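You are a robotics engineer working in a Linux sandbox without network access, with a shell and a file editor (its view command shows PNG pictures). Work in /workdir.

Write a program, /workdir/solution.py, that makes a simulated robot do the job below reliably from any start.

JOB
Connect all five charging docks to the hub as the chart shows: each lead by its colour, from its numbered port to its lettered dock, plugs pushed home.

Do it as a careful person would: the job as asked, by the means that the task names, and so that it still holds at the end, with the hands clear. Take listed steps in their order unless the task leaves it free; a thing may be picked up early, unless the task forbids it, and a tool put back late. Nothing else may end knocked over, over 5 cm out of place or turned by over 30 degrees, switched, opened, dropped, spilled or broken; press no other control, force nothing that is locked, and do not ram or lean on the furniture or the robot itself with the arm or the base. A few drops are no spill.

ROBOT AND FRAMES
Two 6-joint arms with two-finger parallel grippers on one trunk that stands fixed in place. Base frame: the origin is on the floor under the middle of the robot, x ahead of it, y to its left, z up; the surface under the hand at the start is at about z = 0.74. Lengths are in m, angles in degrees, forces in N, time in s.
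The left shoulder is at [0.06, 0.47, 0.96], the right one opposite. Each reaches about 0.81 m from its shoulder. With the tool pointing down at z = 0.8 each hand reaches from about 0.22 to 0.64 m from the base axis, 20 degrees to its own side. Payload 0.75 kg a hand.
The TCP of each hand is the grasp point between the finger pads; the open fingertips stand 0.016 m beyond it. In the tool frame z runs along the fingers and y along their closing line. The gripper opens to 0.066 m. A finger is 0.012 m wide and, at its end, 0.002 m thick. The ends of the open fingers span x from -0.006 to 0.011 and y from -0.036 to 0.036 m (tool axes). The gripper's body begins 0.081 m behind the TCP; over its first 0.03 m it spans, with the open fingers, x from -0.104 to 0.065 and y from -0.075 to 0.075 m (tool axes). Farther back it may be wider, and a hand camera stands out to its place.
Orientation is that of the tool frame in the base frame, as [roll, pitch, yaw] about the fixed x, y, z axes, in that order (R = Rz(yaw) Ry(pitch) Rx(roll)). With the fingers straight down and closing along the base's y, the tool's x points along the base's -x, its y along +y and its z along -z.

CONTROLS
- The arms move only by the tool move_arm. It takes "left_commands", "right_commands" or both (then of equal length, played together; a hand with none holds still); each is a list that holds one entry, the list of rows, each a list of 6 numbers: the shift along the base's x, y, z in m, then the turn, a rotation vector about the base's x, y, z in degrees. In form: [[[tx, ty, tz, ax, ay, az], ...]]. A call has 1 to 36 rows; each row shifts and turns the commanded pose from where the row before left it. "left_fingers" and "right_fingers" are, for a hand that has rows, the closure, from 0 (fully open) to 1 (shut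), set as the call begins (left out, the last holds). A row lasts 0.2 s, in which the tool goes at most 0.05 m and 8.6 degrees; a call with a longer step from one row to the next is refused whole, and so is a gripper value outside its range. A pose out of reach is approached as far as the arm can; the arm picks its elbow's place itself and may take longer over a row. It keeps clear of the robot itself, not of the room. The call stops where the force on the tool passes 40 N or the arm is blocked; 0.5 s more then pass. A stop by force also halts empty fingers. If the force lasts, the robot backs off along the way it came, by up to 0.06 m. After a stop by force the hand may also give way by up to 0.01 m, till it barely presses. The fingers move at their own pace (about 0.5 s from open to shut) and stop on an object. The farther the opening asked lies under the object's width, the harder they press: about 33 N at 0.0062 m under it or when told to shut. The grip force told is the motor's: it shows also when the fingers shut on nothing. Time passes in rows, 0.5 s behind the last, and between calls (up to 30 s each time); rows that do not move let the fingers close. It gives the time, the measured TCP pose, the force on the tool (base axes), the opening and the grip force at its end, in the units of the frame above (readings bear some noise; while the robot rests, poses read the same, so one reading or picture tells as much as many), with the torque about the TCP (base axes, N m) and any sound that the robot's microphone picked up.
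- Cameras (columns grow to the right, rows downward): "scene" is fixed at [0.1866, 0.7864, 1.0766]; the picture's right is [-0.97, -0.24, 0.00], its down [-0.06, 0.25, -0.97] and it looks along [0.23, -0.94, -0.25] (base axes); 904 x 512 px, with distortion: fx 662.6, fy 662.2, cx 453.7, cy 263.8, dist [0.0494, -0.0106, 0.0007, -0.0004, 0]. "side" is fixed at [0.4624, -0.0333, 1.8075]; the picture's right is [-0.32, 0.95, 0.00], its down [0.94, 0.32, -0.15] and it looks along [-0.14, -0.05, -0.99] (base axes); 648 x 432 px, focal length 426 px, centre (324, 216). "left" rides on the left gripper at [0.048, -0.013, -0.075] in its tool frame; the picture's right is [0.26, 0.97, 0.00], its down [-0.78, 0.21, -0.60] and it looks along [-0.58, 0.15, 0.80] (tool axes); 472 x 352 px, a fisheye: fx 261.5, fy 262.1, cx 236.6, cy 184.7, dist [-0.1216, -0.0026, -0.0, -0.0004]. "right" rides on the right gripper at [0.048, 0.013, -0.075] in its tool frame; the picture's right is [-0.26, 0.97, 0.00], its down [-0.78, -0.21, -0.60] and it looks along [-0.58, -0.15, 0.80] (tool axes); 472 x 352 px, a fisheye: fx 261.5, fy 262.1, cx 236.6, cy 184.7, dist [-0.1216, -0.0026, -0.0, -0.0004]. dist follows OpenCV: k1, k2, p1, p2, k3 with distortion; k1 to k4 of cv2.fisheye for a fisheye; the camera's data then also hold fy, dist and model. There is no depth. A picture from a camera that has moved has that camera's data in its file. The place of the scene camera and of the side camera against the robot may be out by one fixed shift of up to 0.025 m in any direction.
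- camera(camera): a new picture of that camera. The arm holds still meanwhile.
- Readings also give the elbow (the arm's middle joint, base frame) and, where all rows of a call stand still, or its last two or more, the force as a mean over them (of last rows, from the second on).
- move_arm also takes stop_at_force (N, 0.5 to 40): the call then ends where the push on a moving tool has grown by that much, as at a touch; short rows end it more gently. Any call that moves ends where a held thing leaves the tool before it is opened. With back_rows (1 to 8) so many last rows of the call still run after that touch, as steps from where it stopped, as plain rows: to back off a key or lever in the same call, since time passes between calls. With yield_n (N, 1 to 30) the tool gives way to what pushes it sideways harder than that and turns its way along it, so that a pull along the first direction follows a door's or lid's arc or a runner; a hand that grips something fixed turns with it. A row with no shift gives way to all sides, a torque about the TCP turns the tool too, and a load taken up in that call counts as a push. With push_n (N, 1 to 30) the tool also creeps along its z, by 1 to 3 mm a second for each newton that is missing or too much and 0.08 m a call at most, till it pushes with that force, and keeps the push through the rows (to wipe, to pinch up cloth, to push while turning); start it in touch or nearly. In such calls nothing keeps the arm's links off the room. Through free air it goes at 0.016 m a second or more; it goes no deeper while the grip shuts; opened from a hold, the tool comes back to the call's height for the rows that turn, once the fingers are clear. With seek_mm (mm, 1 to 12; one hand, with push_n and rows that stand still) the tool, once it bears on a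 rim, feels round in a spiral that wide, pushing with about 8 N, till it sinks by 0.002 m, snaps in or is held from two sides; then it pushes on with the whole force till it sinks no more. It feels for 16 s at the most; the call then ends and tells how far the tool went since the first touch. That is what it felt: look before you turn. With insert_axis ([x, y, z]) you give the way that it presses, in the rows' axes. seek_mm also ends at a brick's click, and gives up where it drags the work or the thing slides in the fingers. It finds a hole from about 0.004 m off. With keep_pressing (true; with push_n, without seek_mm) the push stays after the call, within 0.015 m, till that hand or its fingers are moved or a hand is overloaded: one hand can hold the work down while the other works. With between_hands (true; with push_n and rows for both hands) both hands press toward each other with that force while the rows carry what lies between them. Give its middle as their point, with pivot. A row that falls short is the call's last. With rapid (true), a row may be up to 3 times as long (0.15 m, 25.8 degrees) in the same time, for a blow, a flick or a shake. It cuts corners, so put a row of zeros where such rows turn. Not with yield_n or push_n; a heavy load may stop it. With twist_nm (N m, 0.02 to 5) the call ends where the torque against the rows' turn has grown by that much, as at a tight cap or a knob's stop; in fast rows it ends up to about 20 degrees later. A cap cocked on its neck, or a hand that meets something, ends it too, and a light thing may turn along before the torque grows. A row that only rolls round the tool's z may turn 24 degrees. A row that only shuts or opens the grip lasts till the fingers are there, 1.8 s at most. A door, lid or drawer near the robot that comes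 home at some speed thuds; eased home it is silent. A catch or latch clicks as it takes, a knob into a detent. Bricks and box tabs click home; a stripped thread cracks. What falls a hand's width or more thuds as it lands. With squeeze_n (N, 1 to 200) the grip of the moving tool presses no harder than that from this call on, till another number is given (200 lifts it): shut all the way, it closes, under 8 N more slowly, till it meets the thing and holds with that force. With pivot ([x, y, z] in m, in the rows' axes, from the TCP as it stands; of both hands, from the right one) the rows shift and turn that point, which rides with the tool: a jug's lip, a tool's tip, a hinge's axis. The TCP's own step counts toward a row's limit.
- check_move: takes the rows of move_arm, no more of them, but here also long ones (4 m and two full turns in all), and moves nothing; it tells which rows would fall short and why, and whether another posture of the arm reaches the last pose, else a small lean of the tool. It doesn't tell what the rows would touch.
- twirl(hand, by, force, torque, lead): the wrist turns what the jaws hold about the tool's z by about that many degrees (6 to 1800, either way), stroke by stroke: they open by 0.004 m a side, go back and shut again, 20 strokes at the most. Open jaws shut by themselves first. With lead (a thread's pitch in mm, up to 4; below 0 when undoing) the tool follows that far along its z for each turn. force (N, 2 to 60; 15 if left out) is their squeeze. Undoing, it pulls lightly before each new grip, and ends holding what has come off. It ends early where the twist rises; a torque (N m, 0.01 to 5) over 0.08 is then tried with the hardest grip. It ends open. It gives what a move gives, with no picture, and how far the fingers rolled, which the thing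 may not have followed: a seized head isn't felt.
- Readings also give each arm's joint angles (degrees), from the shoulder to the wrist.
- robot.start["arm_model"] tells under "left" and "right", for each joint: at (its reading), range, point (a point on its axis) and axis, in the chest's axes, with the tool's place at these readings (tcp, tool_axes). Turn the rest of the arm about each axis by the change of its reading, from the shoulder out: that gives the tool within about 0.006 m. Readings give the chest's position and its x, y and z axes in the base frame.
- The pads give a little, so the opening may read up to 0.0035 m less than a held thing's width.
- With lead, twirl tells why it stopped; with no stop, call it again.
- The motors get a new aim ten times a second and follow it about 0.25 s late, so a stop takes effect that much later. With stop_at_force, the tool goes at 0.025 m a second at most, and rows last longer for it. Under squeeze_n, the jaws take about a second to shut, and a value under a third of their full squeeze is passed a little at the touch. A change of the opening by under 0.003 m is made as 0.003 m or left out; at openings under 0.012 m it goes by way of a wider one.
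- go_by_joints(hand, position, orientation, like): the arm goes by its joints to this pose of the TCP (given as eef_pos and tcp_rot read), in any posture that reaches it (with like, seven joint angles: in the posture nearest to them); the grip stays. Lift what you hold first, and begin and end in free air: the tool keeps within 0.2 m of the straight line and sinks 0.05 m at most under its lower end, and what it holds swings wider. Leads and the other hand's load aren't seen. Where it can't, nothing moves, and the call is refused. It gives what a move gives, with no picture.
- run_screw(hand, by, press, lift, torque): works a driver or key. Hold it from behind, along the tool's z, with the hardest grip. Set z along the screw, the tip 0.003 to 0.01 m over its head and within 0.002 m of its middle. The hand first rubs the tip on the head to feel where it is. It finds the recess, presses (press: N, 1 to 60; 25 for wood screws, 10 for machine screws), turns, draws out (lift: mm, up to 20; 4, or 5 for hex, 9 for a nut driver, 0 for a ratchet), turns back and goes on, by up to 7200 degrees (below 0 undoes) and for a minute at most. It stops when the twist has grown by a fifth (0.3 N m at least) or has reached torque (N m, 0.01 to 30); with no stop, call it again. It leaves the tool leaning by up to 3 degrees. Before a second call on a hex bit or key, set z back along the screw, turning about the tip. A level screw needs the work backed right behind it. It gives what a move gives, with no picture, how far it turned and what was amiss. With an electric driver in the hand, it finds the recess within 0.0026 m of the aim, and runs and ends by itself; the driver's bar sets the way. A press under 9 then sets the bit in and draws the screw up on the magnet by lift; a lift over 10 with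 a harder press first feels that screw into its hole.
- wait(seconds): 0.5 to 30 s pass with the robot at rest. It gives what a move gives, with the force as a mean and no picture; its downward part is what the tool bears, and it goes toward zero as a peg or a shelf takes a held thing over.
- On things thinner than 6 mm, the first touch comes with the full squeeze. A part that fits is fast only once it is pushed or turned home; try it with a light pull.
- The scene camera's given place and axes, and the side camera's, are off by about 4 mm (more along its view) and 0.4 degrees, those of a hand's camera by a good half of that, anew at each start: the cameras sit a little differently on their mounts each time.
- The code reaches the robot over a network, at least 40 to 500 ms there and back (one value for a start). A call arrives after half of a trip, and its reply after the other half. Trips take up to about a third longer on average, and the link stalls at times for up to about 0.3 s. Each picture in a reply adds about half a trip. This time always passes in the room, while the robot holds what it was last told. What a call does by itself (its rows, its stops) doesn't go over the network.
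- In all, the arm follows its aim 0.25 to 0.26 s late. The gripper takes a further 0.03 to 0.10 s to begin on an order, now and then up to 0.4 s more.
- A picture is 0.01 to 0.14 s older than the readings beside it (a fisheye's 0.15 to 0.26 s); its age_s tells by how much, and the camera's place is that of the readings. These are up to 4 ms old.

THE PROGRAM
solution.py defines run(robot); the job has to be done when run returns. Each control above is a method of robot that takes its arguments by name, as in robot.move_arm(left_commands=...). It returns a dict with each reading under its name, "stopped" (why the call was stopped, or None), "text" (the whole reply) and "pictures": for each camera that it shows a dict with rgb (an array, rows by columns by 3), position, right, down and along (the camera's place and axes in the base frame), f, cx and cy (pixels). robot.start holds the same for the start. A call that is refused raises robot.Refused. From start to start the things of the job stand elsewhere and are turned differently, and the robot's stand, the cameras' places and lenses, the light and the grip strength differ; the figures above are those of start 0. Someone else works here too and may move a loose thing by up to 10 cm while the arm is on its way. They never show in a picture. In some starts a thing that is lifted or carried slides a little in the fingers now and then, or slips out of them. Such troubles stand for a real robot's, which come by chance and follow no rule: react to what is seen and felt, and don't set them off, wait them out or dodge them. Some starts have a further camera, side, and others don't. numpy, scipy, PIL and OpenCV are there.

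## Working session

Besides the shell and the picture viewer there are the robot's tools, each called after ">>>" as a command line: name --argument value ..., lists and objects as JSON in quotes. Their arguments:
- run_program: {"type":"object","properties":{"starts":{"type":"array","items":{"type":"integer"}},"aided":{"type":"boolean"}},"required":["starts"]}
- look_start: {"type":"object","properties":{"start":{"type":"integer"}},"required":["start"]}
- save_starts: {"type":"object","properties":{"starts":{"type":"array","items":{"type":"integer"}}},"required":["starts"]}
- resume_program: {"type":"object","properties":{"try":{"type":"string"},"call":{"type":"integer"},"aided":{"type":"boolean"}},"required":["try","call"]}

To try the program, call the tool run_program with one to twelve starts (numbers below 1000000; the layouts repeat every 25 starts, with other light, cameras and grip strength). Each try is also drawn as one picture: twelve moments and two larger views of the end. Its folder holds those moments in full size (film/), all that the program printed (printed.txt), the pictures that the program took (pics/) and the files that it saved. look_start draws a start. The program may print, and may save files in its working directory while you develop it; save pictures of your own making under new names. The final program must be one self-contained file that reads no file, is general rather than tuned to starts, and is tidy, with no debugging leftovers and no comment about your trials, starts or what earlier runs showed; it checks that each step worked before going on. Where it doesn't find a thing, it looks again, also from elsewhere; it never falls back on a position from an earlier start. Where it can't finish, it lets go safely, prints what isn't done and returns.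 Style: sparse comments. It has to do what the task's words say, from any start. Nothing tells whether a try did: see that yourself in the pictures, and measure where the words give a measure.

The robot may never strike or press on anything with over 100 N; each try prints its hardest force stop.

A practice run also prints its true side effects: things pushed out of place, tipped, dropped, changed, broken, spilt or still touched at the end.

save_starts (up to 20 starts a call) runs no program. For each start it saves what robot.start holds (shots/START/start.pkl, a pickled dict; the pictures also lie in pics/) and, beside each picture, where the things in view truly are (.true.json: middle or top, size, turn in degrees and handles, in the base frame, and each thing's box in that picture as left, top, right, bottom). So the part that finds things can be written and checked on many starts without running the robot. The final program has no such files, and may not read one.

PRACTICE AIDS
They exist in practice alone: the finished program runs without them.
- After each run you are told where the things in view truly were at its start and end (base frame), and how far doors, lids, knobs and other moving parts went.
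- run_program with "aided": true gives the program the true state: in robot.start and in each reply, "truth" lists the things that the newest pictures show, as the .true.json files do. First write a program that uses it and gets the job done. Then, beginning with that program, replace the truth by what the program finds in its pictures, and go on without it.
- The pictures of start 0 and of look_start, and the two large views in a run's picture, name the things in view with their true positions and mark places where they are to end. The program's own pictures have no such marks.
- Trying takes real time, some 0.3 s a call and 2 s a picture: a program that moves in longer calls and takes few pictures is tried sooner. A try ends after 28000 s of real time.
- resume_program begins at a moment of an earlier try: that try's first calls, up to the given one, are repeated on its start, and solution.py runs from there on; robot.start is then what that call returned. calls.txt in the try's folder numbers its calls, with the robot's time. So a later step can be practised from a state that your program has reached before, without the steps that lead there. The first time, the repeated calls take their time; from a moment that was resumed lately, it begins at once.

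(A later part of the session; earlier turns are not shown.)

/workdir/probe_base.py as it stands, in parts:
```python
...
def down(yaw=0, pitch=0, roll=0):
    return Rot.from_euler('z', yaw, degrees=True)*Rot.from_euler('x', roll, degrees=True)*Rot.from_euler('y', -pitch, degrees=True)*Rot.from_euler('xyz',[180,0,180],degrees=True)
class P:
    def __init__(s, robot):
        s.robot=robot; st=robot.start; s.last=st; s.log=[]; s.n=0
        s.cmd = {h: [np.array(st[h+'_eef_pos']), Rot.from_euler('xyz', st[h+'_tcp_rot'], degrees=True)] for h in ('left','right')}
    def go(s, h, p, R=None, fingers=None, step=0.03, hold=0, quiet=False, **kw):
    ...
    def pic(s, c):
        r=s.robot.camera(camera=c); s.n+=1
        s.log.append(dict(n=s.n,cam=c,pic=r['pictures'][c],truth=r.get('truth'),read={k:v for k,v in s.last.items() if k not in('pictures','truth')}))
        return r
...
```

View /workdir/v/b.png

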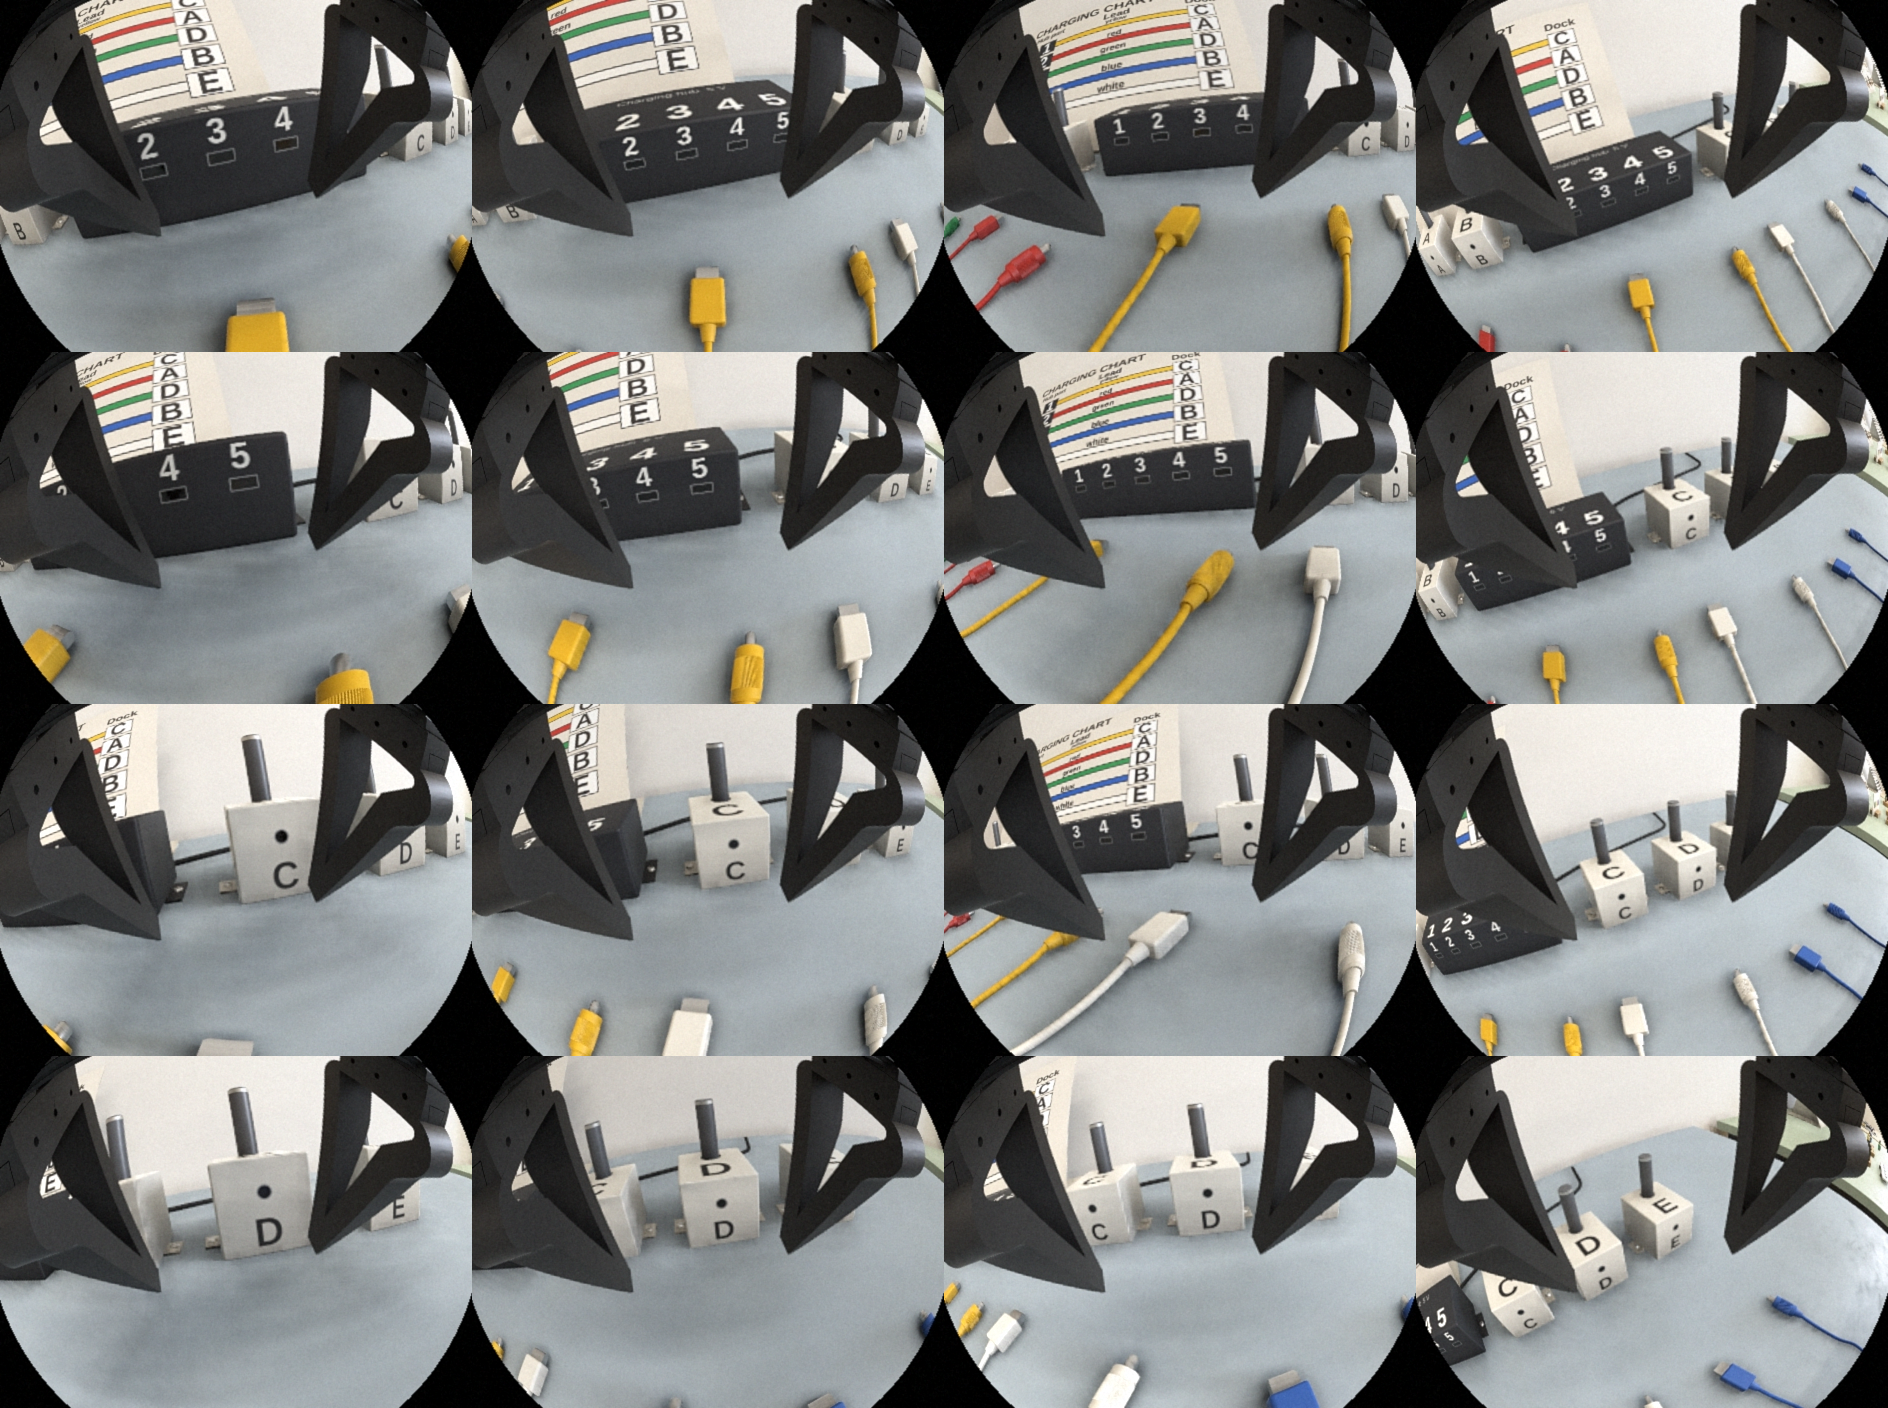

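```bash
cd /workdir; cat > kin.py <<'EOF'
import numpy as np
from scipy.spatial.transform import Rotation as Rot
def rot(v): return Rot.from_rotvec(v).as_matrix()
def rvec(R): return Rot.from_matrix(R).as_rotvec()
IDX=[0,1,3,4,5,6]
class Chain:
    def __init__(s, m, chest=(0,0,0.96)):
        s.at=np.radians(np.array(m['at'])[IDX]); s.pt=np.array(m['point'])[IDX]+chest
        ax=np.array(m['axis'])[IDX]; s.ax=ax/np.linalg.norm(ax,axis=1)[:,None]
        s.p=np.array(m['tcp'])+chest; u,_,vt=np.linalg.svd(np.array(m['tool_axes']).T); s.R=u@vt
    def fk(s,q):
        R=np.eye(3); t=np.zeros(3); A=[];Pp=[]
        for i in range(6):
            A.append(R@s.ax[i]); Pp.append(R@s.pt[i]+t)
            Ri=rot(s.ax[i]*(q[i]-s.at[i])); t=t+R@(s.pt[i]-Ri@s.pt[i]); R=R@Ri
        p=R@s.p+t; A=np.array(A)
        return p,R@s.R,np.vstack([np.cross(A,p-np.array(Pp)).T,A.T])
    def ik(s,p,R,q):
        q=np.array(q,float)
        for _ in range(50):
            p1,R1,J=s.fk(q); e=np.r_[p-p1,rvec(R@R1.T)]
            if np.abs(e).max()<1e-7: break
            d=np.linalg.solve(J.T@J+1e-6*np.eye(6),J.T@e); q+=d*min(1,0.3/np.abs(d).max())
        return q
EOF
python3 - <<'EOF'
import pickle,re,numpy as np
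from kin import *
from probe_base import down
np.set_printoptions(precision=2,suppress=True,linewidth=200)
D=pickle.load(open('runs/004_start0/log.pkl','rb'))
ch={h:Chain(D['arm'][h]) for h in ('left','right')}
for l in D['log'][::4]:
    h=l['cam'];r=l['read']; q=np.radians(np.array(r[h+'_joint angles'])[IDX])
    p,R,J=ch[h].fk(q); Rm=Rot.from_euler('xyz',r[h+'_tcp_rot'],degrees=True).as_matrix()
    pic=l['pic']; C=np.array([pic['right'],pic['down'],pic['along']]).T
    print(h,np.degrees(q),(p-r[h+'_eef_pos'])*1000,np.degrees(rvec(R@Rm.T)), 'cam in tool',Rm.T@(pic['position']-r[h+'_eef_pos'])*1000, np.degrees(rvec(Rm.T@C)))
q=np.radians([60,40,50,30,50,50.]);c=ch['right']
for line in open('runs/004_start0/printed.txt').read().split('\n')[:40]:
    m=re.findall(r'\[([^\]]*)\]',line); v=[np.array(x.replace(',',' ').split(),float) for x in m]
    R=down(0,35).as_matrix(); q=c.ik(v[0],R,q); qm=c.ik(v[0]+v[1]/1000,rot(np.radians(v[2]))@R,q)
    J=c.fk(qm)[2]
    print(line[:3],np.degrees(q),np.degrees(qm-q))
EOF
```

```text
right [ 53.2  49.9  73.6 -42.9  42.6  81.8] [ 0.25 -0.38 -0.31] [ 0.03  0.02 -0.01] cam in tool [ 47.23  13.01 -74.43] [-25.65 -33.27 100.69]
right [ 47.8  42.7  93.9 -63.   26.9  93. ] [0.06 0.67 0.18] [ 0.08 -0.01  0.06] cam in tool [ 47.08  12.96 -74.5 ] [-25.65 -33.25 100.7 ]
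right [ 40.1  35.6 108.8 -82.9  19.8 108.3] [ 0.17 -0.09 -0.01] [ 0.07  0.01 -0.04] cam in tool [ 47.28  12.9  -74.61] [-25.66 -33.22 100.69]
right [  27.2   30.1  121.7 -122.5   14.5  138.2] [-0.04  0.13  0.16] [0.02 0.02 0.06] cam in tool [ 47.11  12.96 -74.68] [-25.63 -33.27 100.72]
right [ 16.   26.9 115.7 -42.6  13.   57.5] [-0.07  0.05 -0.15] [ 0.04 -0.04  0.03] cam in tool [ 47.27  12.78 -74.75] [-25.65 -33.31 100.7 ]
right [ 23.1  -2.2 108.   -3.   72.4  27.3] [ 0.01  0.01 -0.27] [-0.05 -0.04 -0.04] cam in tool [ 47.15  13.17 -75.11] [-25.62 -33.41 100.72]
left [ 57.3  35.   73.8 -13.3  56.9  42.5] [0.07 0.07 0.34] [-0.05 -0.04  0.02] cam in tool [ 46.9  -12.74 -75.86] [-31.1  -23.99  72.29]
left [ 51.5  22.9  93.8 -12.9  47.9  38.4] [ 0.12 -0.12  0.2 ] [-0.07  0.   -0.06] cam in tool [ 46.93 -13.08 -75.98] [-31.03 -23.99  72.34]
left [ 41.5  10.4 112.2  -9.6  40.   27.4] [-0.04  0.01  0.14] [ 0.03 -0.06 -0.06] cam in tool [ 46.71 -13.06 -75.56] [-31.13 -23.99  72.38]
1 r [ 52.52  22.79 106.46 -47.67  37.95  87.74] [-0.23 -0.86  1.32 -0.43 -0.44  0.36]
2 r [ 52.52  22.79 106.46 -47.67  37.95  87.74] [-0.27 -0.8   1.29 -0.94 -0.69  0.64]
3 r [ 52.52  22.79 106.46 -47.67  37.95  87.74] [-0.26 -0.8   1.31 -0.97 -0.7   0.68]
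4 r [ 50.47  42.33  86.45 -47.12  37.09  85.41] [ 0.28 -0.93  2.68 -1.59 -1.1   1.62]
5 r [ 50.62  42.57  85.97 -46.89  37.34  85.24] [ 0.12 -0.69  2.23 -1.51 -1.15  1.39]
6 r [ 50.77  42.8   85.49 -46.67  37.6   85.08] [-0.04 -0.68  2.22 -1.49 -1.07  1.48]
7 r [ 50.92  43.04  85.   -46.44  37.85  84.92] [-0.17 -0.77  2.55 -1.72 -1.23  1.6 ]
8 r [ 51.07  43.28  84.51 -46.22  38.11  84.75] [-0.31 -0.68  2.34 -1.58 -1.09  1.7 ]
9 r [ 51.21  43.52  84.01 -46.    38.37  84.59] [-0.29 -0.55  2.12 -1.49 -1.02  1.61]
10  [ 51.36  43.76  83.52 -45.79  38.63  84.42] [-0.34 -0.51  2.09 -1.47 -1.01  1.63]
11  [ 51.21  43.52  84.01 -46.    38.37  84.59] [-0.18 -0.26  1.58 -1.23 -0.93  1.36]
12  [ 51.07  43.28  84.51 -46.22  38.11  84.75] [-0.05 -0.05  1.29 -1.17 -0.89  1.08]
13  [ 50.92  43.04  85.   -46.44  37.85  84.92] [ 0.13  0.17  1.27 -1.39 -0.92  1.13]
14  [ 50.77  42.8   85.49 -46.67  37.6   85.08] [ 0.27  0.41  1.11 -1.18 -0.78  0.92]
15  [ 50.62  42.57  85.97 -46.89  37.34  85.24] [ 0.4   0.63  1.28 -1.41 -0.98  1.16]
16  [ 50.47  42.33  86.45 -47.12  37.09  85.41] [ 0.51  0.89  1.15 -1.25 -0.74  1.01]
17  [ 50.47  42.09  86.46 -46.89  37.25  85.12] [ 0.37  1.02  1.17 -1.38 -0.95  1.21]
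18  [ 50.47  41.85  86.46 -46.66  37.41  84.84] [ 0.33  0.9   1.34 -1.58 -1.12  1.55]
19  [ 50.47  41.61  86.46 -46.44  37.57  84.55] [ 0.33  0.97  1.34 -1.32 -0.95  1.34]
20  [ 50.47  41.37  86.46 -46.21  37.74  84.27] [ 0.33  0.96  1.37 -1.5  -0.94  1.72]
21  [ 50.47  41.14  86.46 -45.99  37.9   83.99] [ 0.28  0.93  1.36 -1.43 -1.08  1.57]
22  [ 50.47  40.9   86.45 -45.77  38.07  83.71] [ 0.32  0.95  1.37 -1.45 -1.    1.57]
23  [ 50.47  41.14  86.46 -45.99  37.9   83.99] [ 0.31  0.69  1.39 -1.23 -0.84  1.28]
24  [ 50.47  41.37  86.46 -46.21  37.74  84.27] [ 0.29  0.45  1.35 -0.96 -0.65  0.93]
25  [ 50.47  41.61  86.46 -46.44  37.57  84.55] [ 0.27  0.15  1.43 -0.91 -0.72  0.67]
26  [ 50.47  41.85  86.46 -46.66  37.41  84.84] [ 0.31 -0.1   1.45 -1.17 -0.78  0.84]
27  [ 50.47  42.09  86.46 -46.89  37.25  85.12] [ 0.27 -0.33  1.41 -1.06 -0.79  0.72]
28  [ 50.47  42.33  86.45 -47.12  37.09  85.41] [ 0.3  -0.49  1.4  -1.23 -0.69  0.95]
29  [ 50.28  42.53  86.05 -46.9   37.12  85.  ] [ 0.46 -0.35  1.73 -1.38 -0.82  1.35]
30  [ 50.1   42.72  85.65 -46.69  37.16  84.59] [ 0.46 -0.47  1.9  -1.43 -0.81  1.49]
31  [ 49.92  42.92  85.25 -46.48  37.19  84.18] [ 0.47 -0.61  2.15 -1.51 -1.01  1.58]
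32  [ 49.74  43.12  84.85 -46.26  37.23  83.77] [ 0.46 -0.6   2.14 -1.51 -1.03  1.57]
33  [ 49.56  43.32  84.44 -46.04  37.28  83.35] [ 0.46 -0.61  2.13 -1.5  -0.96  1.63]
34  [ 49.38  43.52  84.02 -45.82  37.32  82.94] [ 0.35 -0.58  2.02 -1.22 -1.02  1.19]
35  [ 49.56  43.32  84.44 -46.04  37.28  83.35] [ 0.17 -0.34  1.58 -1.19 -0.93  1.02]
36  [ 49.74  43.12  84.85 -46.26  37.23  83.77] [-0.01 -0.14  1.21 -1.19 -0.87  0.89]
37  [ 49.92  42.92  85.25 -46.48  37.19  84.18] [-0.22  0.    1.42 -1.22 -1.01  1.01]
38  [ 50.1   42.72  85.65 -46.69  37.16  84.59] [-0.38  0.22  1.46 -1.35 -1.05  1.06]
39  [ 50.28  42.53  86.05 -46.9   37.12  85.  ] [-0.33  0.46  1.31 -1.3  -0.84  1.07]
40  [ 50.47  42.33  86.45 -47.12  37.09  85.41] [-0.31  0.61  1.45 -1.27 -0.91  1.  ]
```

```bash
cd /workdir; cat > cam.py <<'EOF'
import numpy as np, cv2, pickle, json
from kin import *
class Cam:
    def __init__(s,pic):
        s.pic=pic; s.rgb=pic['rgb']; u,_,vt=np.linalg.svd(np.array([pic['right'],pic['down'],pic['along']]).T); s.R=u@vt; s.p=np.array(pic['position'],float)
        s.f=np.array([pic['f'],pic.get('fy',pic['f'])]); s.c=np.array([pic['cx'],pic['cy']]); s.model=pic.get('model'); s.k=pic.get('dist')
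    def pix(s,X):
        if s.model=='fisheye':
            r=np.hypot(X[...,0],X[...,1])+1e-12; t=np.arctan2(r,X[...,2]); t2=t*t; k=s.k
            d=t*(1+t2*(k[0]+t2*(k[1]+t2*(k[2]+t2*k[3]))))
            return X[...,:2]*(d/r)[...,None]*s.f+s.c
        x=X[...,:2]/X[...,2:]
        if s.model=='radial':
            k=s.k; r2=(x**2).sum(-1,keepdims=True); a,b=x[...,:1],x[...,1:]
            x=x*(1+r2*(k[0]+r2*(k[1]+r2*k[4])))+np.concatenate([2*k[2]*a*b+k[3]*(r2+2*a*a),k[2]*(r2+2*b*b)+2*k[3]*a*b],-1)
        return x*s.f+s.c
    def proj(s,P): return s.pix((np.asarray(P)-s.p)@s.R)
    def ortho(s,P):
        uv=s.proj(P).astype(np.float32); return cv2.remap(s.rgb,uv[...,0],uv[...,1],cv2.INTER_CUBIC)
EOF
python3 - <<'EOF'
from cam import *
np.set_printoptions(precision=3,suppress=True,linewidth=200)
out=[]
for i in list(range(27))+[1003]:
    s=pickle.load(open(f'shots/{i}/start.pkl','rb'))
    B=[]
    for c in s['pictures']:
        B+= [(c[:2],t['centre'][:2]) for t in json.load(open(f'shots/{i}/pics/000_{c}.true.json'))['things'] if 'batt' in t['name']]
    print(i,B,s['pictures']['left']['f'],s['pictures']['left']['cx'],s['pictures']['left']['rgb'].shape)
    c=Cam(s['pictures']['side'])
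    X,Y=np.meshgrid(np.arange(0.85,0.15,-0.0024),np.arange(0.55,-0.6,-0.003),indexing='ij')
    im=c.ortho(np.stack([X,Y,X*0+0.77],-1))[...,::-1].copy(); cv2.putText(im,str(i),(5,20),0,0.7,(0,0,255),2); out.append(im)
cv2.imwrite('v/b.png',np.vstack([np.hstack(out[i:i+5]) for i in range(0,25,5)]))
EOF
```

```text
0 [('sc', [0.572, -0.225]), ('ri', [0.572, -0.225]), ('le', [0.572, -0.225]), ('si', [0.572, -0.225])] 261.5 236.6 (352, 472, 3)
1 [('sc', [0.572, -0.225]), ('ri', [0.572, -0.225]), ('le', [0.572, -0.225]), ('si', [0.572, -0.225])] 261.5 236.6 (352, 472, 3)
2 [('sc', [0.572, -0.175]), ('ri', [0.572, -0.175]), ('le', [0.572, -0.175]), ('si', [0.572, -0.175])] 261.5 236.6 (352, 472, 3)
3 [('sc', [0.572, -0.175]), ('ri', [0.572, -0.175]), ('le', [0.572, -0.175]), ('si', [0.572, -0.175])] 261.5 236.6 (352, 472, 3)
4 [('sc', [0.572, -0.265]), ('ri', [0.572, -0.265]), ('le', [0.572, -0.265]), ('si', [0.572, -0.265])] 261.5 236.6 (352, 472, 3)
5 [('sc', [0.572, -0.265]), ('ri', [0.572, -0.265]), ('le', [0.572, -0.265]), ('si', [0.572, -0.265])] 261.5 236.6 (352, 472, 3)
6 [('sc', [0.572, 0.16]), ('ri', [0.572, 0.16]), ('le', [0.572, 0.16]), ('si', [0.572, 0.16])] 261.5 236.6 (352, 472, 3)
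7 [('sc', [0.572, -0.175]), ('ri', [0.572, -0.175]), ('le', [0.572, -0.175]), ('si', [0.572, -0.175])] 261.5 236.6 (352, 472, 3)
8 [('sc', [0.572, 0.16]), ('ri', [0.572, 0.16]), ('le', [0.572, 0.16]), ('si', [0.572, 0.16])] 261.5 236.6 (352, 472, 3)
9 [('sc', [0.572, 0.06]), ('ri', [0.572, 0.06]), ('le', [0.572, 0.06]), ('si', [0.572, 0.06])] 261.5 236.6 (352, 472, 3)
10 [('sc', [0.572, -0.125]), ('ri', [0.572, -0.125]), ('le', [0.572, -0.125]), ('si', [0.572, -0.125])] 261.5 236.6 (352, 472, 3)
11 [('sc', [0.572, 0.16]), ('ri', [0.572, 0.16]), ('le', [0.572, 0.16]), ('si', [0.572, 0.16])] 261.5 236.6 (352, 472, 3)
12 [('sc', [0.572, -0.075]), ('ri', [0.572, -0.075]), ('le', [0.572, -0.075]), ('si', [0.572, -0.075])] 261.5 236.6 (352, 472, 3)
13 [('sc', [0.572, 0.16]), ('ri', [0.572, 0.16]), ('le', [0.572, 0.16]), ('si', [0.572, 0.16])] 261.5 236.6 (352, 472, 3)
14 [('sc', [0.572, 0.16]), ('ri', [0.572, 0.16]), ('le', [0.572, 0.16]), ('si', [0.572, 0.16])] 261.5 236.6 (352, 472, 3)
15 [('sc', [0.572, -0.175]), ('ri', [0.572, -0.175]), ('le', [0.572, -0.175]), ('si', [0.572, -0.175])] 261.5 236.6 (352, 472, 3)
16 [('sc', [0.572, 0.11]), ('ri', [0.572, 0.11]), ('le', [0.572, 0.11]), ('si', [0.572, 0.11])] 261.5 236.6 (352, 472, 3)
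17 [('sc', [0.572, -0.265]), ('ri', [0.572, -0.265]), ('le', [0.572, -0.265]), ('si', [0.572, -0.265])] 261.5 236.6 (352, 472, 3)
18 [('sc', [0.572, 0.26]), ('ri', [0.572, 0.26]), ('le', [0.572, 0.26]), ('si', [0.572, 0.26])] 261.5 236.6 (352, 472, 3)
19 [('sc', [0.572, 0.16]), ('ri', [0.572, 0.16]), ('le', [0.572, 0.16]), ('si', [0.572, 0.16])] 261.5 236.6 (352, 472, 3)
20 [('sc', [0.572, 0.21]), ('ri', [0.572, 0.21]), ('le', [0.572, 0.21]), ('si', [0.572, 0.21])] 261.5 236.6 (352, 472, 3)
21 [('sc', [0.572, -0.175]), ('ri', [0.572, -0.175]), ('le', [0.572, -0.175]), ('si', [0.572, -0.175])] 261.5 236.6 (352, 472, 3)
22 [('sc', [0.572, 0.16]), ('ri', [0.572, 0.16]), ('le', [0.572, 0.16]), ('si', [0.572, 0.16])] 261.5 236.6 (352, 472, 3)
23 [('sc', [0.572, 0.11]), ('ri', [0.572, 0.11]), ('le', [0.572, 0.11]), ('si', [0.572, 0.11])] 261.5 236.6 (352, 472, 3)
24 [('sc', [0.572, 0.16]), ('ri', [0.572, 0.16]), ('le', [0.572, 0.16]), ('si', [0.572, 0.16])] 261.5 236.6 (352, 472, 3)
25 [('sc', [0.572, -0.315]), ('ri', [0.572, -0.315]), ('le', [0.572, -0.315]), ('si', [0.572, -0.315])] 261.5 236.6 (352, 472, 3)
26 [('sc', [0.572, 0.11]), ('ri', [0.572, 0.11]), ('le', [0.572, 0.11]), ('si', [0.572, 0.11])] 261.5 236.6 (352, 472, 3)
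1003 [('sc', [0.572, 0.16]), ('ri', [0.572, 0.16]), ('le', [0.572, 0.16]), ('si', [0.572, 0.16])] 261.5 236.6 (352, 472, 3)
```

View /workdir/v/b.png

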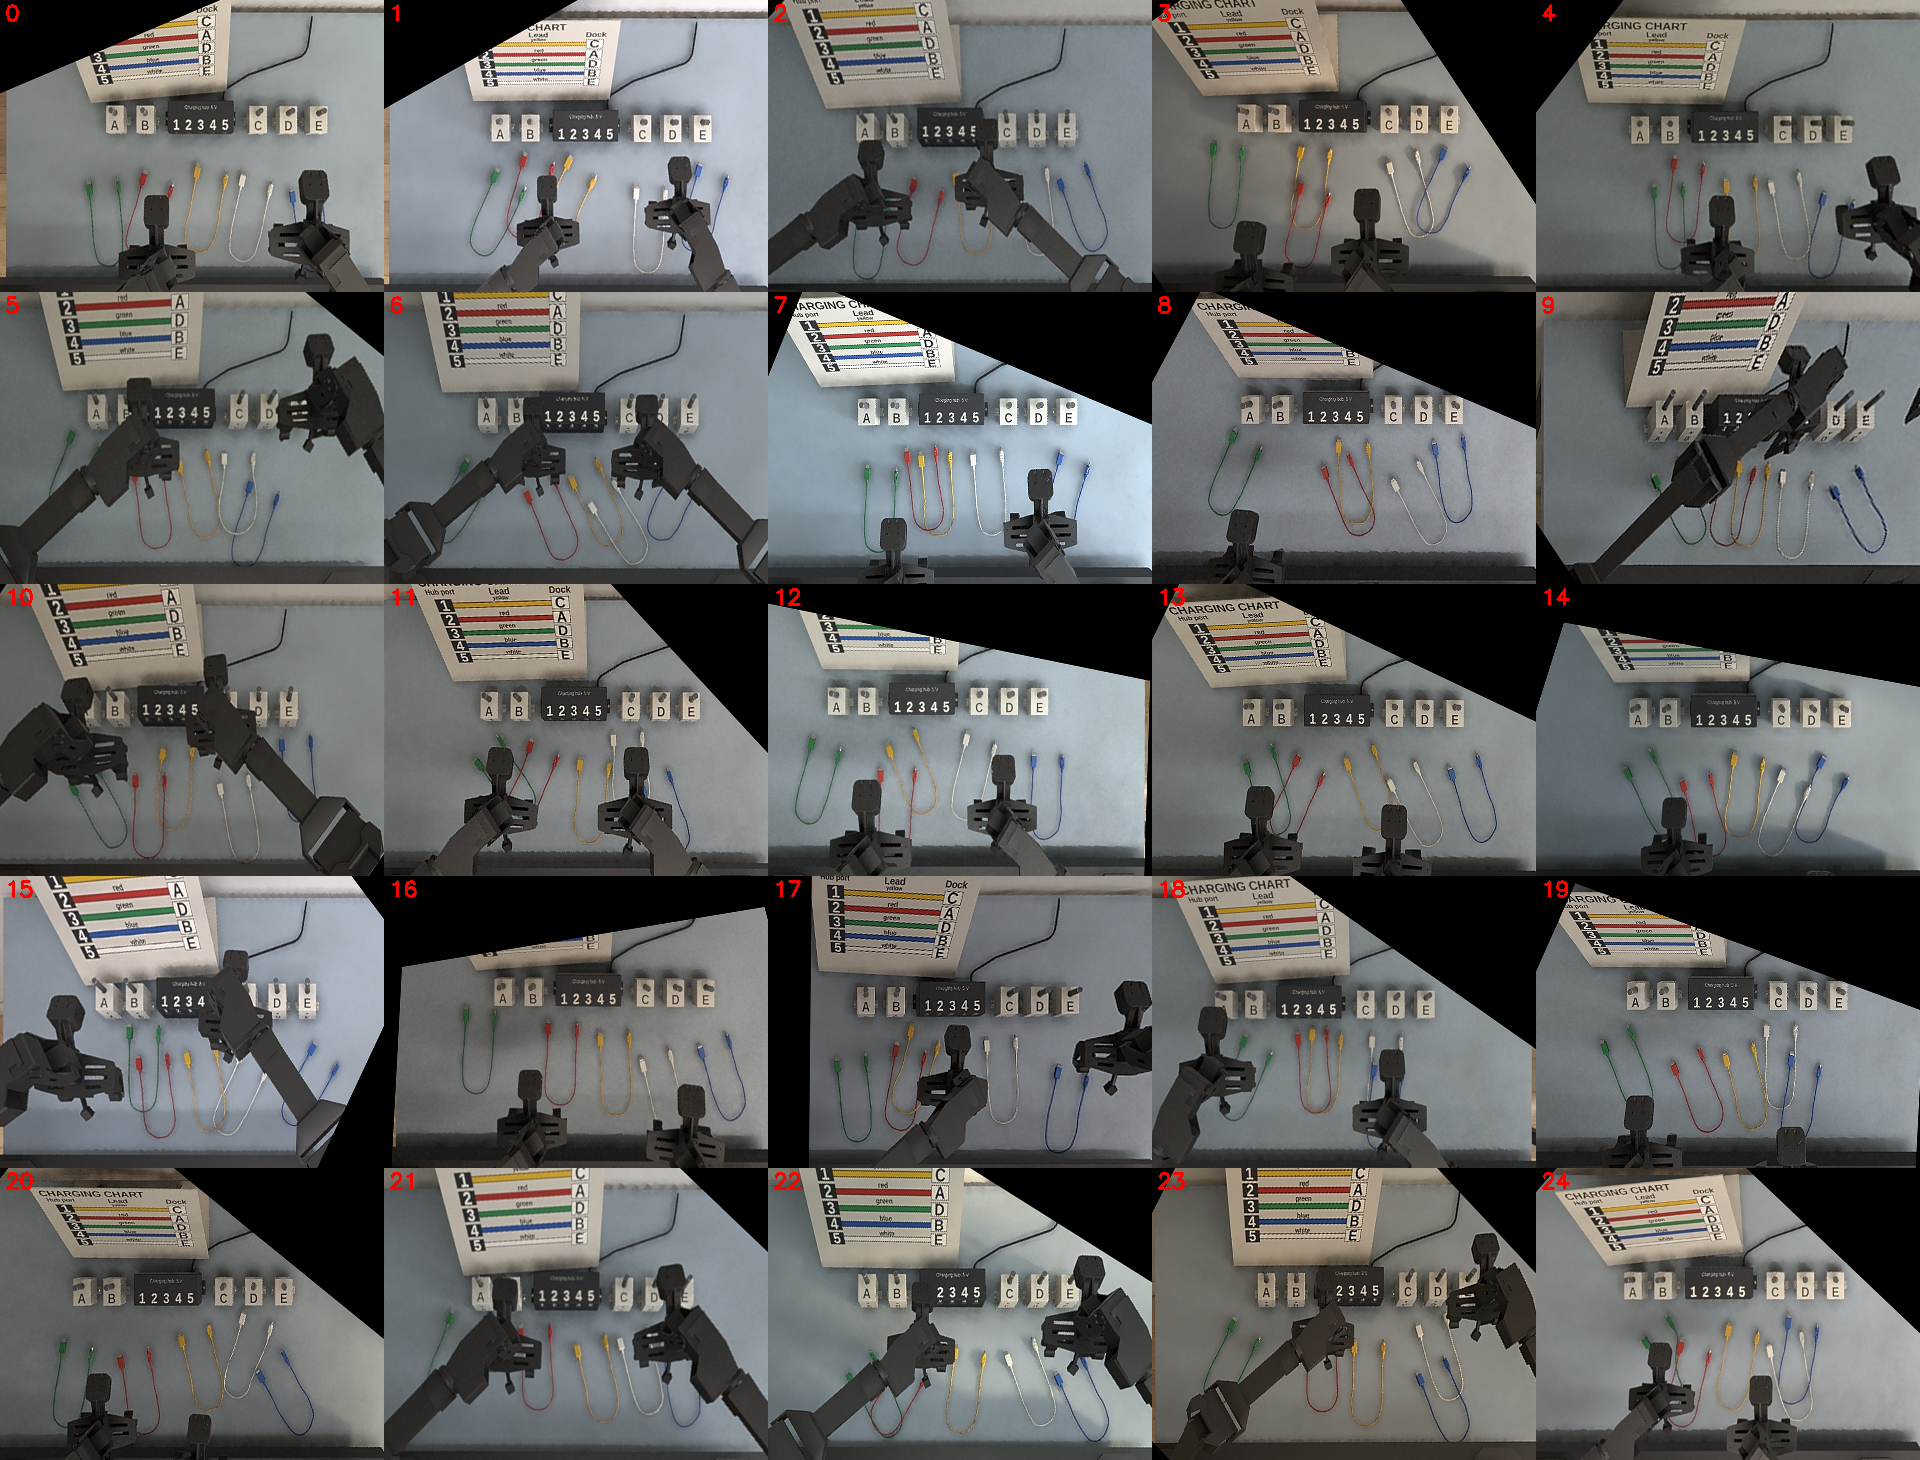

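```bash
cd /workdir; python3 - <<'EOF'
from cam import *
from scipy.optimize import least_squares
np.set_printoptions(precision=4,suppress=True,linewidth=200)
s=pickle.load(open('shots/1/start.pkl','rb')); c=Cam(s['pictures']['scene']); R0,p0=c.R.copy(),c.p.copy()
names='xf xb w h hz hxf hxb hy0 hy1 hh pz p1 pp yE'.split()
x0=np.array([0.52,0.59,0.03,0.79,0.775,0.52,0.6,0.05,-0.15,0.79,0.77,0.02,0.036,-0.405])
def model(v):
    xf,xb,w,h,hz,hxf,hxb,hy0,hy1,hh,pz,p1,pp,yE=v; A,B,C,D,E=0.2,0.11,-0.225,-0.315,yE
    return [((xf,A+w,h),(352,770)),((xf,A-w,h),(452,677)),((xb,A+w,h),(113,743)),((xf,A+w,.74),(362,955)),((xf,A-w,.74),(462,855)),((xb,A+w,.74),(125,925)),((xf,A,hz),(408,785)),((.572,A,.84),(217,527)),
    ((xf,B+w,h),(523,613)),((xf,B-w,h),(603,543)),((xf,B+w,.74),(528,780)),((xf,B,hz),(567,633)),((.572,B,.84),(399,405)),
    ((hxf,hy0,hh),(660,466)),((hxf,hy0,.74),(667,638)),((hxf,hy1,hh),(866,287)),((hxb,hy0,hh),(438,456)),((hxb,hy1,hh),(682,276)),((hxf,hy1,.74),(868,428)),
    ((hxf,p1,pz),(695,515)),((hxf,p1-pp,pz),(738,472)),((hxf,p1-2*pp,pz),(779,433)),((hxf,p1-3*pp,pz),(815,397)),((hxf,p1-4*pp,pz),(849,366)),
    ((xf,C+w,h),(905,266)),((xf,C-w,h),(946,229)),((xf,C+w,.74),(908,386)),((xf,C,hz),(928,290)),((.572,C,.84),(814,131)),((xf,D,hz),(992,230)),((.572,D,.84),(885,83)),((xf,E,hz),(1046,179)),((.572,E,.84),(946,40)),
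    ((0.474,0.134,0.745),(705,790)),((0.470,-0.004,0.745),(880,586)),((0.395,-0.214,0.745),(1237,392)),((0.451,-0.407,0.745),(1197,245)),((0.435,0.222,0.745),(710,980))]
def f(x):
    c.R=rot(x[:3])@R0; c.p=p0+x[3:6]; M=model(x[6:])
    return np.r_[(c.proj(np.array([m[0] for m in M]))-((np.array([m[1] for m in M])+.5)/4-.5+[170,220])).ravel(),x[:3]/0.01,x[3:6]/0.02]
r=least_squares(f,np.r_[np.zeros(6),x0],loss='soft_l1'); print(r.x[:6],np.abs(r.fun).max(),r.fun.std()); print(dict(zip(names,r.x[6:].round(4).tolist())))
EOF
```

```text
[-0.0008  0.0003  0.0095  0.0037 -0.0036  0.0164] 1.3636508082788623 0.4899319700542937
{'xf': 0.525, 'xb': 0.5904, 'w': 0.0252, 'h': 0.7915, 'hz': 0.7741, 'hxf': 0.5264, 'hxb': 0.6012, 'hy0': 0.0388, 'hy1': -0.1537, 'hh': 0.7966, 'pz': 0.7721, 'p1': 0.0137, 'pp': 0.037, 'yE': -0.4036}
```

```bash
cd /workdir; cat > trk0.py <<'EOF'
from cam import *
TZ=0.74
def seg(a,b,step):
    a,b=np.array(a,float),np.array(b,float); L=np.linalg.norm(b-a); n=max(1,int(round(L/step)))
    t=(np.arange(n)+.5)/n; return a+t[:,None]*(b-a),np.tile((b-a)/L,(n,1))
G0=dict(xf=0.525,xb=0.590,w=0.025,h=0.792,hz=0.774,hr=0.003,hxf=0.525,hxb=0.600,hy=-0.0075,hw=0.095,hh=0.797,pz=0.772,py=-0.0075,pp=0.036,pw=0.0065,ph=0.003,br=0.007,dz=0.74,hbz=0.74)
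DY=[0.25,0.16,-0.175,-0.265,-0.355]
def model(g):
    """rows: P,T,O(bright side; for ridges zero),N1,N2,kind"""
    E=[]
    def add(P,T,O,n1,n2,kind):
        for p,t in zip(P,T): E.append(np.r_[p,t,O(p) if callable(O) else O,n1,n2,kind])
    boxes=[((g['xf'],y-g['w'],g['dz']),(g['xb'],y+g['w'],g['h']),1) for y in DY]+[((g['hxf'],g['hy']-g['hw'],g['hbz']),(g['hxb'],g['hy']+g['hw'],g['hh']),-1)]
    I=np.eye(3)
    for lo,hi,pol in boxes:
        B=np.array([lo,hi])
        for a in range(3):
            b,c=(a+1)%3,(a+2)%3
            for i in (0,1):
                for j in (0,1):
                    p=np.zeros((2,3)); p[:,a]=B[:,a]; p[:,b]=B[i,b]; p[:,c]=B[j,c]
                    n1,n2=I[b]*(2*i-1),I[c]*(2*j-1)
                    n=12 if pol>0 or a!=1 else 40
                    P,T=seg(p[0],p[1],np.linalg.norm(p[1]-p[0])/n); add(P[1:-1],T[1:-1],-pol*(n1+n2),n1,n2,0)
    F=-I[0]
    for y in DY:
        for a in np.arange(12)*np.pi/6:
            o=np.array([0,np.cos(a),np.sin(a)]); add([np.array([g['xf'],y,g['hz']])+g['hr']*o],[np.cross(F,o)],o,F,F,0)
    for k in range(5):
        y=g['py']+(2-k)*g['pp']; c=[(g['hxf'],y+a*g['pw'],g['pz']+b*g['ph']) for a,b in ((1,1),(1,-1),(-1,-1),(-1,1),(1,1))]
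        for i in range(4):
            P,T=seg(c[i],c[i+1],np.linalg.norm(np.subtract(c[i],c[i+1]))/(5 if i%2 else 3)); add(P,T,np.cross(F,T[0]),F,F,1)
    return np.array(E),[(b[0],b[1]) for b in boxes]
def visible(c,E,boxes,mask):
    P=E[:,:3]; d=c.p-P; u=d/np.linalg.norm(d,axis=1)[:,None]
    a=(u*E[:,9:12]).sum(1); b=(u*E[:,12:15]).sum(1); flat=(E[:,9:12]==E[:,12:15]).all(1)
    ok=np.where(flat,a>0.3,(a*b<0)&(np.maximum(a,b)>0.15))
    for lo,hi in boxes:
        t0=(np.array(lo)+1e-3-P)/d; t1=(np.array(hi)-1e-3-P)/d
        tn=np.minimum(t0,t1).max(1); tf=np.maximum(t0,t1).min(1); ok&=~((tn<tf)&(tf>0))
    uv=c.proj(P); h,w=mask.shape; x=np.clip(uv[:,0].round().astype(int),0,w-1); y=np.clip(uv[:,1].round().astype(int),0,h-1)
    return ok&mask[y,x]&((P-c.p)@c.R[:,2]>0.02)
def normals(c,E):
    uv=c.proj(E[:,:3]); t=c.proj(E[:,:3]+1e-4*E[:,3:6])-uv; t/=np.linalg.norm(t,axis=1)[:,None]+1e-12
    n=np.c_[-t[:,1],t[:,0]]; o=c.proj(E[:,:3]+1e-4*E[:,6:9])-uv
    return uv,t,n*np.sign((n*o).sum(1)+1e-15)[:,None]
def search(img,uv,t,n,kind,reach):
    from scipy.ndimage import gaussian_filter1d as gf
    s=np.arange(-reach-4,reach+4.01,0.25)
    pr=0
    for k in (-1,0,1):
        q=(uv[:,None]+s[None,:,None]*n[:,None]+k*0.8*t[:,None]).astype(np.float32); pr=pr+cv2.remap(img,q[...,0],q[...,1],cv2.INTER_CUBIC)/3
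    r=np.where(kind[:,None]==0,gf(pr,2.5,order=1)*4,-kind[:,None]*gf(pr,3,order=2)*16)[:,16:-16]; s=s[16:-16]
    i=(r*np.exp(-0.5*(s/reach)**2))[:,1:-1].argmax(1)+1; j=np.arange(len(i)); a,b,d=r[j,i-1],r[j,i],r[j,i+1]
    pk=(b>=a)&(b>=d)
    return s[i]+0.25*np.clip(0.5*(a-d)/(a-2*b+d-1e-9),-1,1),np.where(pk,b,0)
def fit(c,E,boxes,mask,img,reaches=(6,4,3,2,1.5)):
    for reach in reaches:
        v=visible(c,E,boxes,mask); e=E[v]; uv,t,n=normals(c,e); off,st=search(img,uv,t,n,e[:,15],reach)
        tgt=uv+off[:,None]*n; w0=np.clip(st/4,0,1)**2
        for it in range(4):
            X=(e[:,:3]-c.p)@c.R; u=c.pix(X); r=((u-tgt)*n).sum(1)
            g=np.stack([((c.pix(X+1e-5*d)-u)*n).sum(1)/1e-5 for d in np.eye(3)],1)@c.R.T
            J=np.c_[-g,np.cross(g,e[:,:3]-c.p)]; w=w0/(1+(r/(0.25*reach))**2)**2
            dx=-np.linalg.solve(J.T@(J*w[:,None])+np.diag([1e4]*3+[300]*3),J.T@(w*r)); c.p=c.p+dx[:3]; c.R=rot(dx[3:])@c.R
    return v,tgt,n,w,r
def coarse(c,E,boxes,mask,img,span=7,K=5):
    g=cv2.GaussianBlur(img,(0,0),1.2); gx=cv2.Sobel(g,cv2.CV_32F,1,0)/8; gy=cv2.Sobel(g,cv2.CV_32F,0,1)/8
    m=np.hypot(gx,gy); k=np.minimum(m/4,1)/(m+1e-6)*mask; gx=cv2.GaussianBlur(gx*k,(0,0),2); gy=cv2.GaussianBlur(gy*k,(0,0),2)
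    e=E[visible(c,E,boxes,mask)&(E[:,15]==0)]; uv,t,n=normals(c,e); a=np.radians(np.arange(-span,span+.1,0.8))
    W=np.stack(np.meshgrid(a,a,a[::2]),-1).reshape(-1,3); X=(e[:,:3]-c.p)@c.R
    U=c.pix(np.einsum('kji,nj->kni',Rot.from_rotvec(W).as_matrix(),X)).astype(np.float32)
    sc=(cv2.remap(gx,U[...,0],U[...,1],1)*n[:,0]+cv2.remap(gy,U[...,0],U[...,1],1)*n[:,1]).sum(1)
    R0,p0=c.R,c.p; best=None
    for _ in range(K):
        i=sc.argmax(); sc[np.linalg.norm(W-W[i],axis=1)<0.04]=-1e9
        c.R=R0@rot(W[i]); c.p=p0; o=fit(c,E,boxes,mask,img,(8,6,4,3,2,1.5)); s=o[3].sum()
        if best is None or s>best[0]: best=(s,c.R,c.p)
    c.R,c.p=best[1:]
def gray(c): return np.sqrt(c.rgb[...,0].astype(np.float32))*16
EOF
cat > b1.py <<'EOF'
from trk0 import *
np.set_printoptions(precision=1,suppress=True,linewidth=200)
L=pickle.load(open('runs/004_start0/log.pkl','rb'))['log']
masks={}
for h in ('left','right'):
    m=np.percentile([l['pic']['rgb'].max(2) for l in L if l['cam']==h],85,axis=0)>110
    m=cv2.morphologyEx(m.astype(np.uint8),cv2.MORPH_OPEN,np.ones((5,5))); masks[h]=cv2.erode(m,np.ones((7,7)),borderValue=0)>0
E,B=model(G0); out=[]; poses=[]
for i,l in enumerate(L):
    c=Cam(l['pic']); c.p=c.p+[0,0.05,0]; R0,p0=c.R,c.p; img=gray(c); m=masks[l['cam']]
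    coarse(c,E,B,m,img); v,tgt,n,w,r=fit(c,E,B,m,img,(2,1.5)); poses.append((c.R,c.p))
    print(i,v.sum(),int(w.sum()),(c.p-p0)*1000,np.degrees(rvec(c.R@R0.T)))
    im=c.rgb[...,::-1].copy()
    for u,ww in zip(c.proj(E[v,:3]),w): cv2.circle(im,tuple((u*16).astype(int)),12,(0,255,0) if ww>.3 else (0,0,255),-1,cv2.LINE_AA,4)
    out.append(im[::-1,::-1])
pickle.dump((poses,masks),open('poses004.pkl','wb'))
sel=[0,2,3,8,10,13,19,20,21,24,26,33]
cv2.imwrite('v/b.png',np.vstack([np.hstack([out[j] for j in sel[i:i+4]]) for i in range(0,12,4)]))
EOF
python3 b1.py
```

```text
0 159 72 [-6.  -0.8 -4.5] [ 0.7 -1.   0.2]
1 206 81 [-9.  -1.7 -3.6] [ 0.9 -1.4  0.3]
2 165 64 [-4.3 -2.3 -5.5] [ 0.6 -0.7  0.1]
3 295 96 [-10.9   4.4  -2.8] [ 0.3 -1.4 -0.4]
4 159 46 [ -8.5  -3.  -13.4] [ 0.9 -5.   0.9]
5 191 68 [-6.8 -0.7 -5.4] [ 0.7 -1.7  0.1]
6 223 76 [ -6.8  -1.4 -21. ] [ 0.5 -4.7 -0. ]
7 283 93 [-0.6 -3.7  0.6] [1.2 0.7 0.7]
8 118 59 [-1.9  1.5 12.3] [ 0.6  5.6 -0.2]
9 118 43 [-7.   3.2 -8.6] [ 0.3 -2.6 -0.5]
10 164 54 [-4.4  4.  -5.8] [ 0.2 -0.6 -1.1]
11 272 105 [ 0.8 -0.7  1.1] [0.8 0.8 0.3]
12 98 44 [-6.1  0.2 -1.2] [ 0.7 -0.1  0.4]
13 140 41 [-3.7 -1.5 -2.3] [ 0.6 -1.2  0.9]
14 139 44 [-4.3  0.8 -0.7] [ 1.2 -0.2 -0.3]
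15 234 88 [1.8 5.5 4. ] [-0.1  0.9 -0.3]
16 97 35 [-0.7  0.9  3.6] [0.9 1.9 0.4]
17 115 55 [0.6 2.7 5.6] [ 0.2  1.6 -0.4]
18 105 43 [-3.5 -0.4  0.4] [ 0.1 -0.5  0.3]
19 215 74 [4.  2.3 6.6] [ 0.5  1.4 -0.1]
20 268 109 [9.3 2.2 6.5] [ 0.3  1.7 -0.2]
21 140 61 [ 1.  -5.5 -6.1] [ 2.2 -2.2  0.5]
22 143 39 [-2.9 -7.3 -5.5] [ 3.  -1.5  0.5]
23 167 68 [-0.  -6.3 -7.3] [ 2.1 -2.7  1. ]
24 223 93 [-1.8  3.4  3.1] [ 1.5 -0.1 -1.2]
25 148 59 [-0.2  3.4 -7.6] [ 1.5 -3.2 -0.9]
26 147 53 [ -2.3   1.8 -15. ] [ 2.3 -3.6 -0.5]
27 142 70 [ -2.1  -2.  -12.8] [ 1.8 -4.4  0.1]
28 185 58 [ 4.1 16.3  1.1] [ 0.2  0.4 -2.8]
29 123 31 [9.3 3.5 5.4] [ 1.   2.7 -1.8]
30 110 40 [  1.8   6.9 -11.1] [ 1.2 -1.8 -1.9]
31 104 36 [-1.8 -2.2 -0.1] [ 1.8 -1.5 -0.4]
32 177 39 [ 8.   7.6 -2.4] [ 0.6  1.  -1.3]
33 338 81 [-23.5   4.3 -50.9] [ 1.8 -9.9 -0.4]
```

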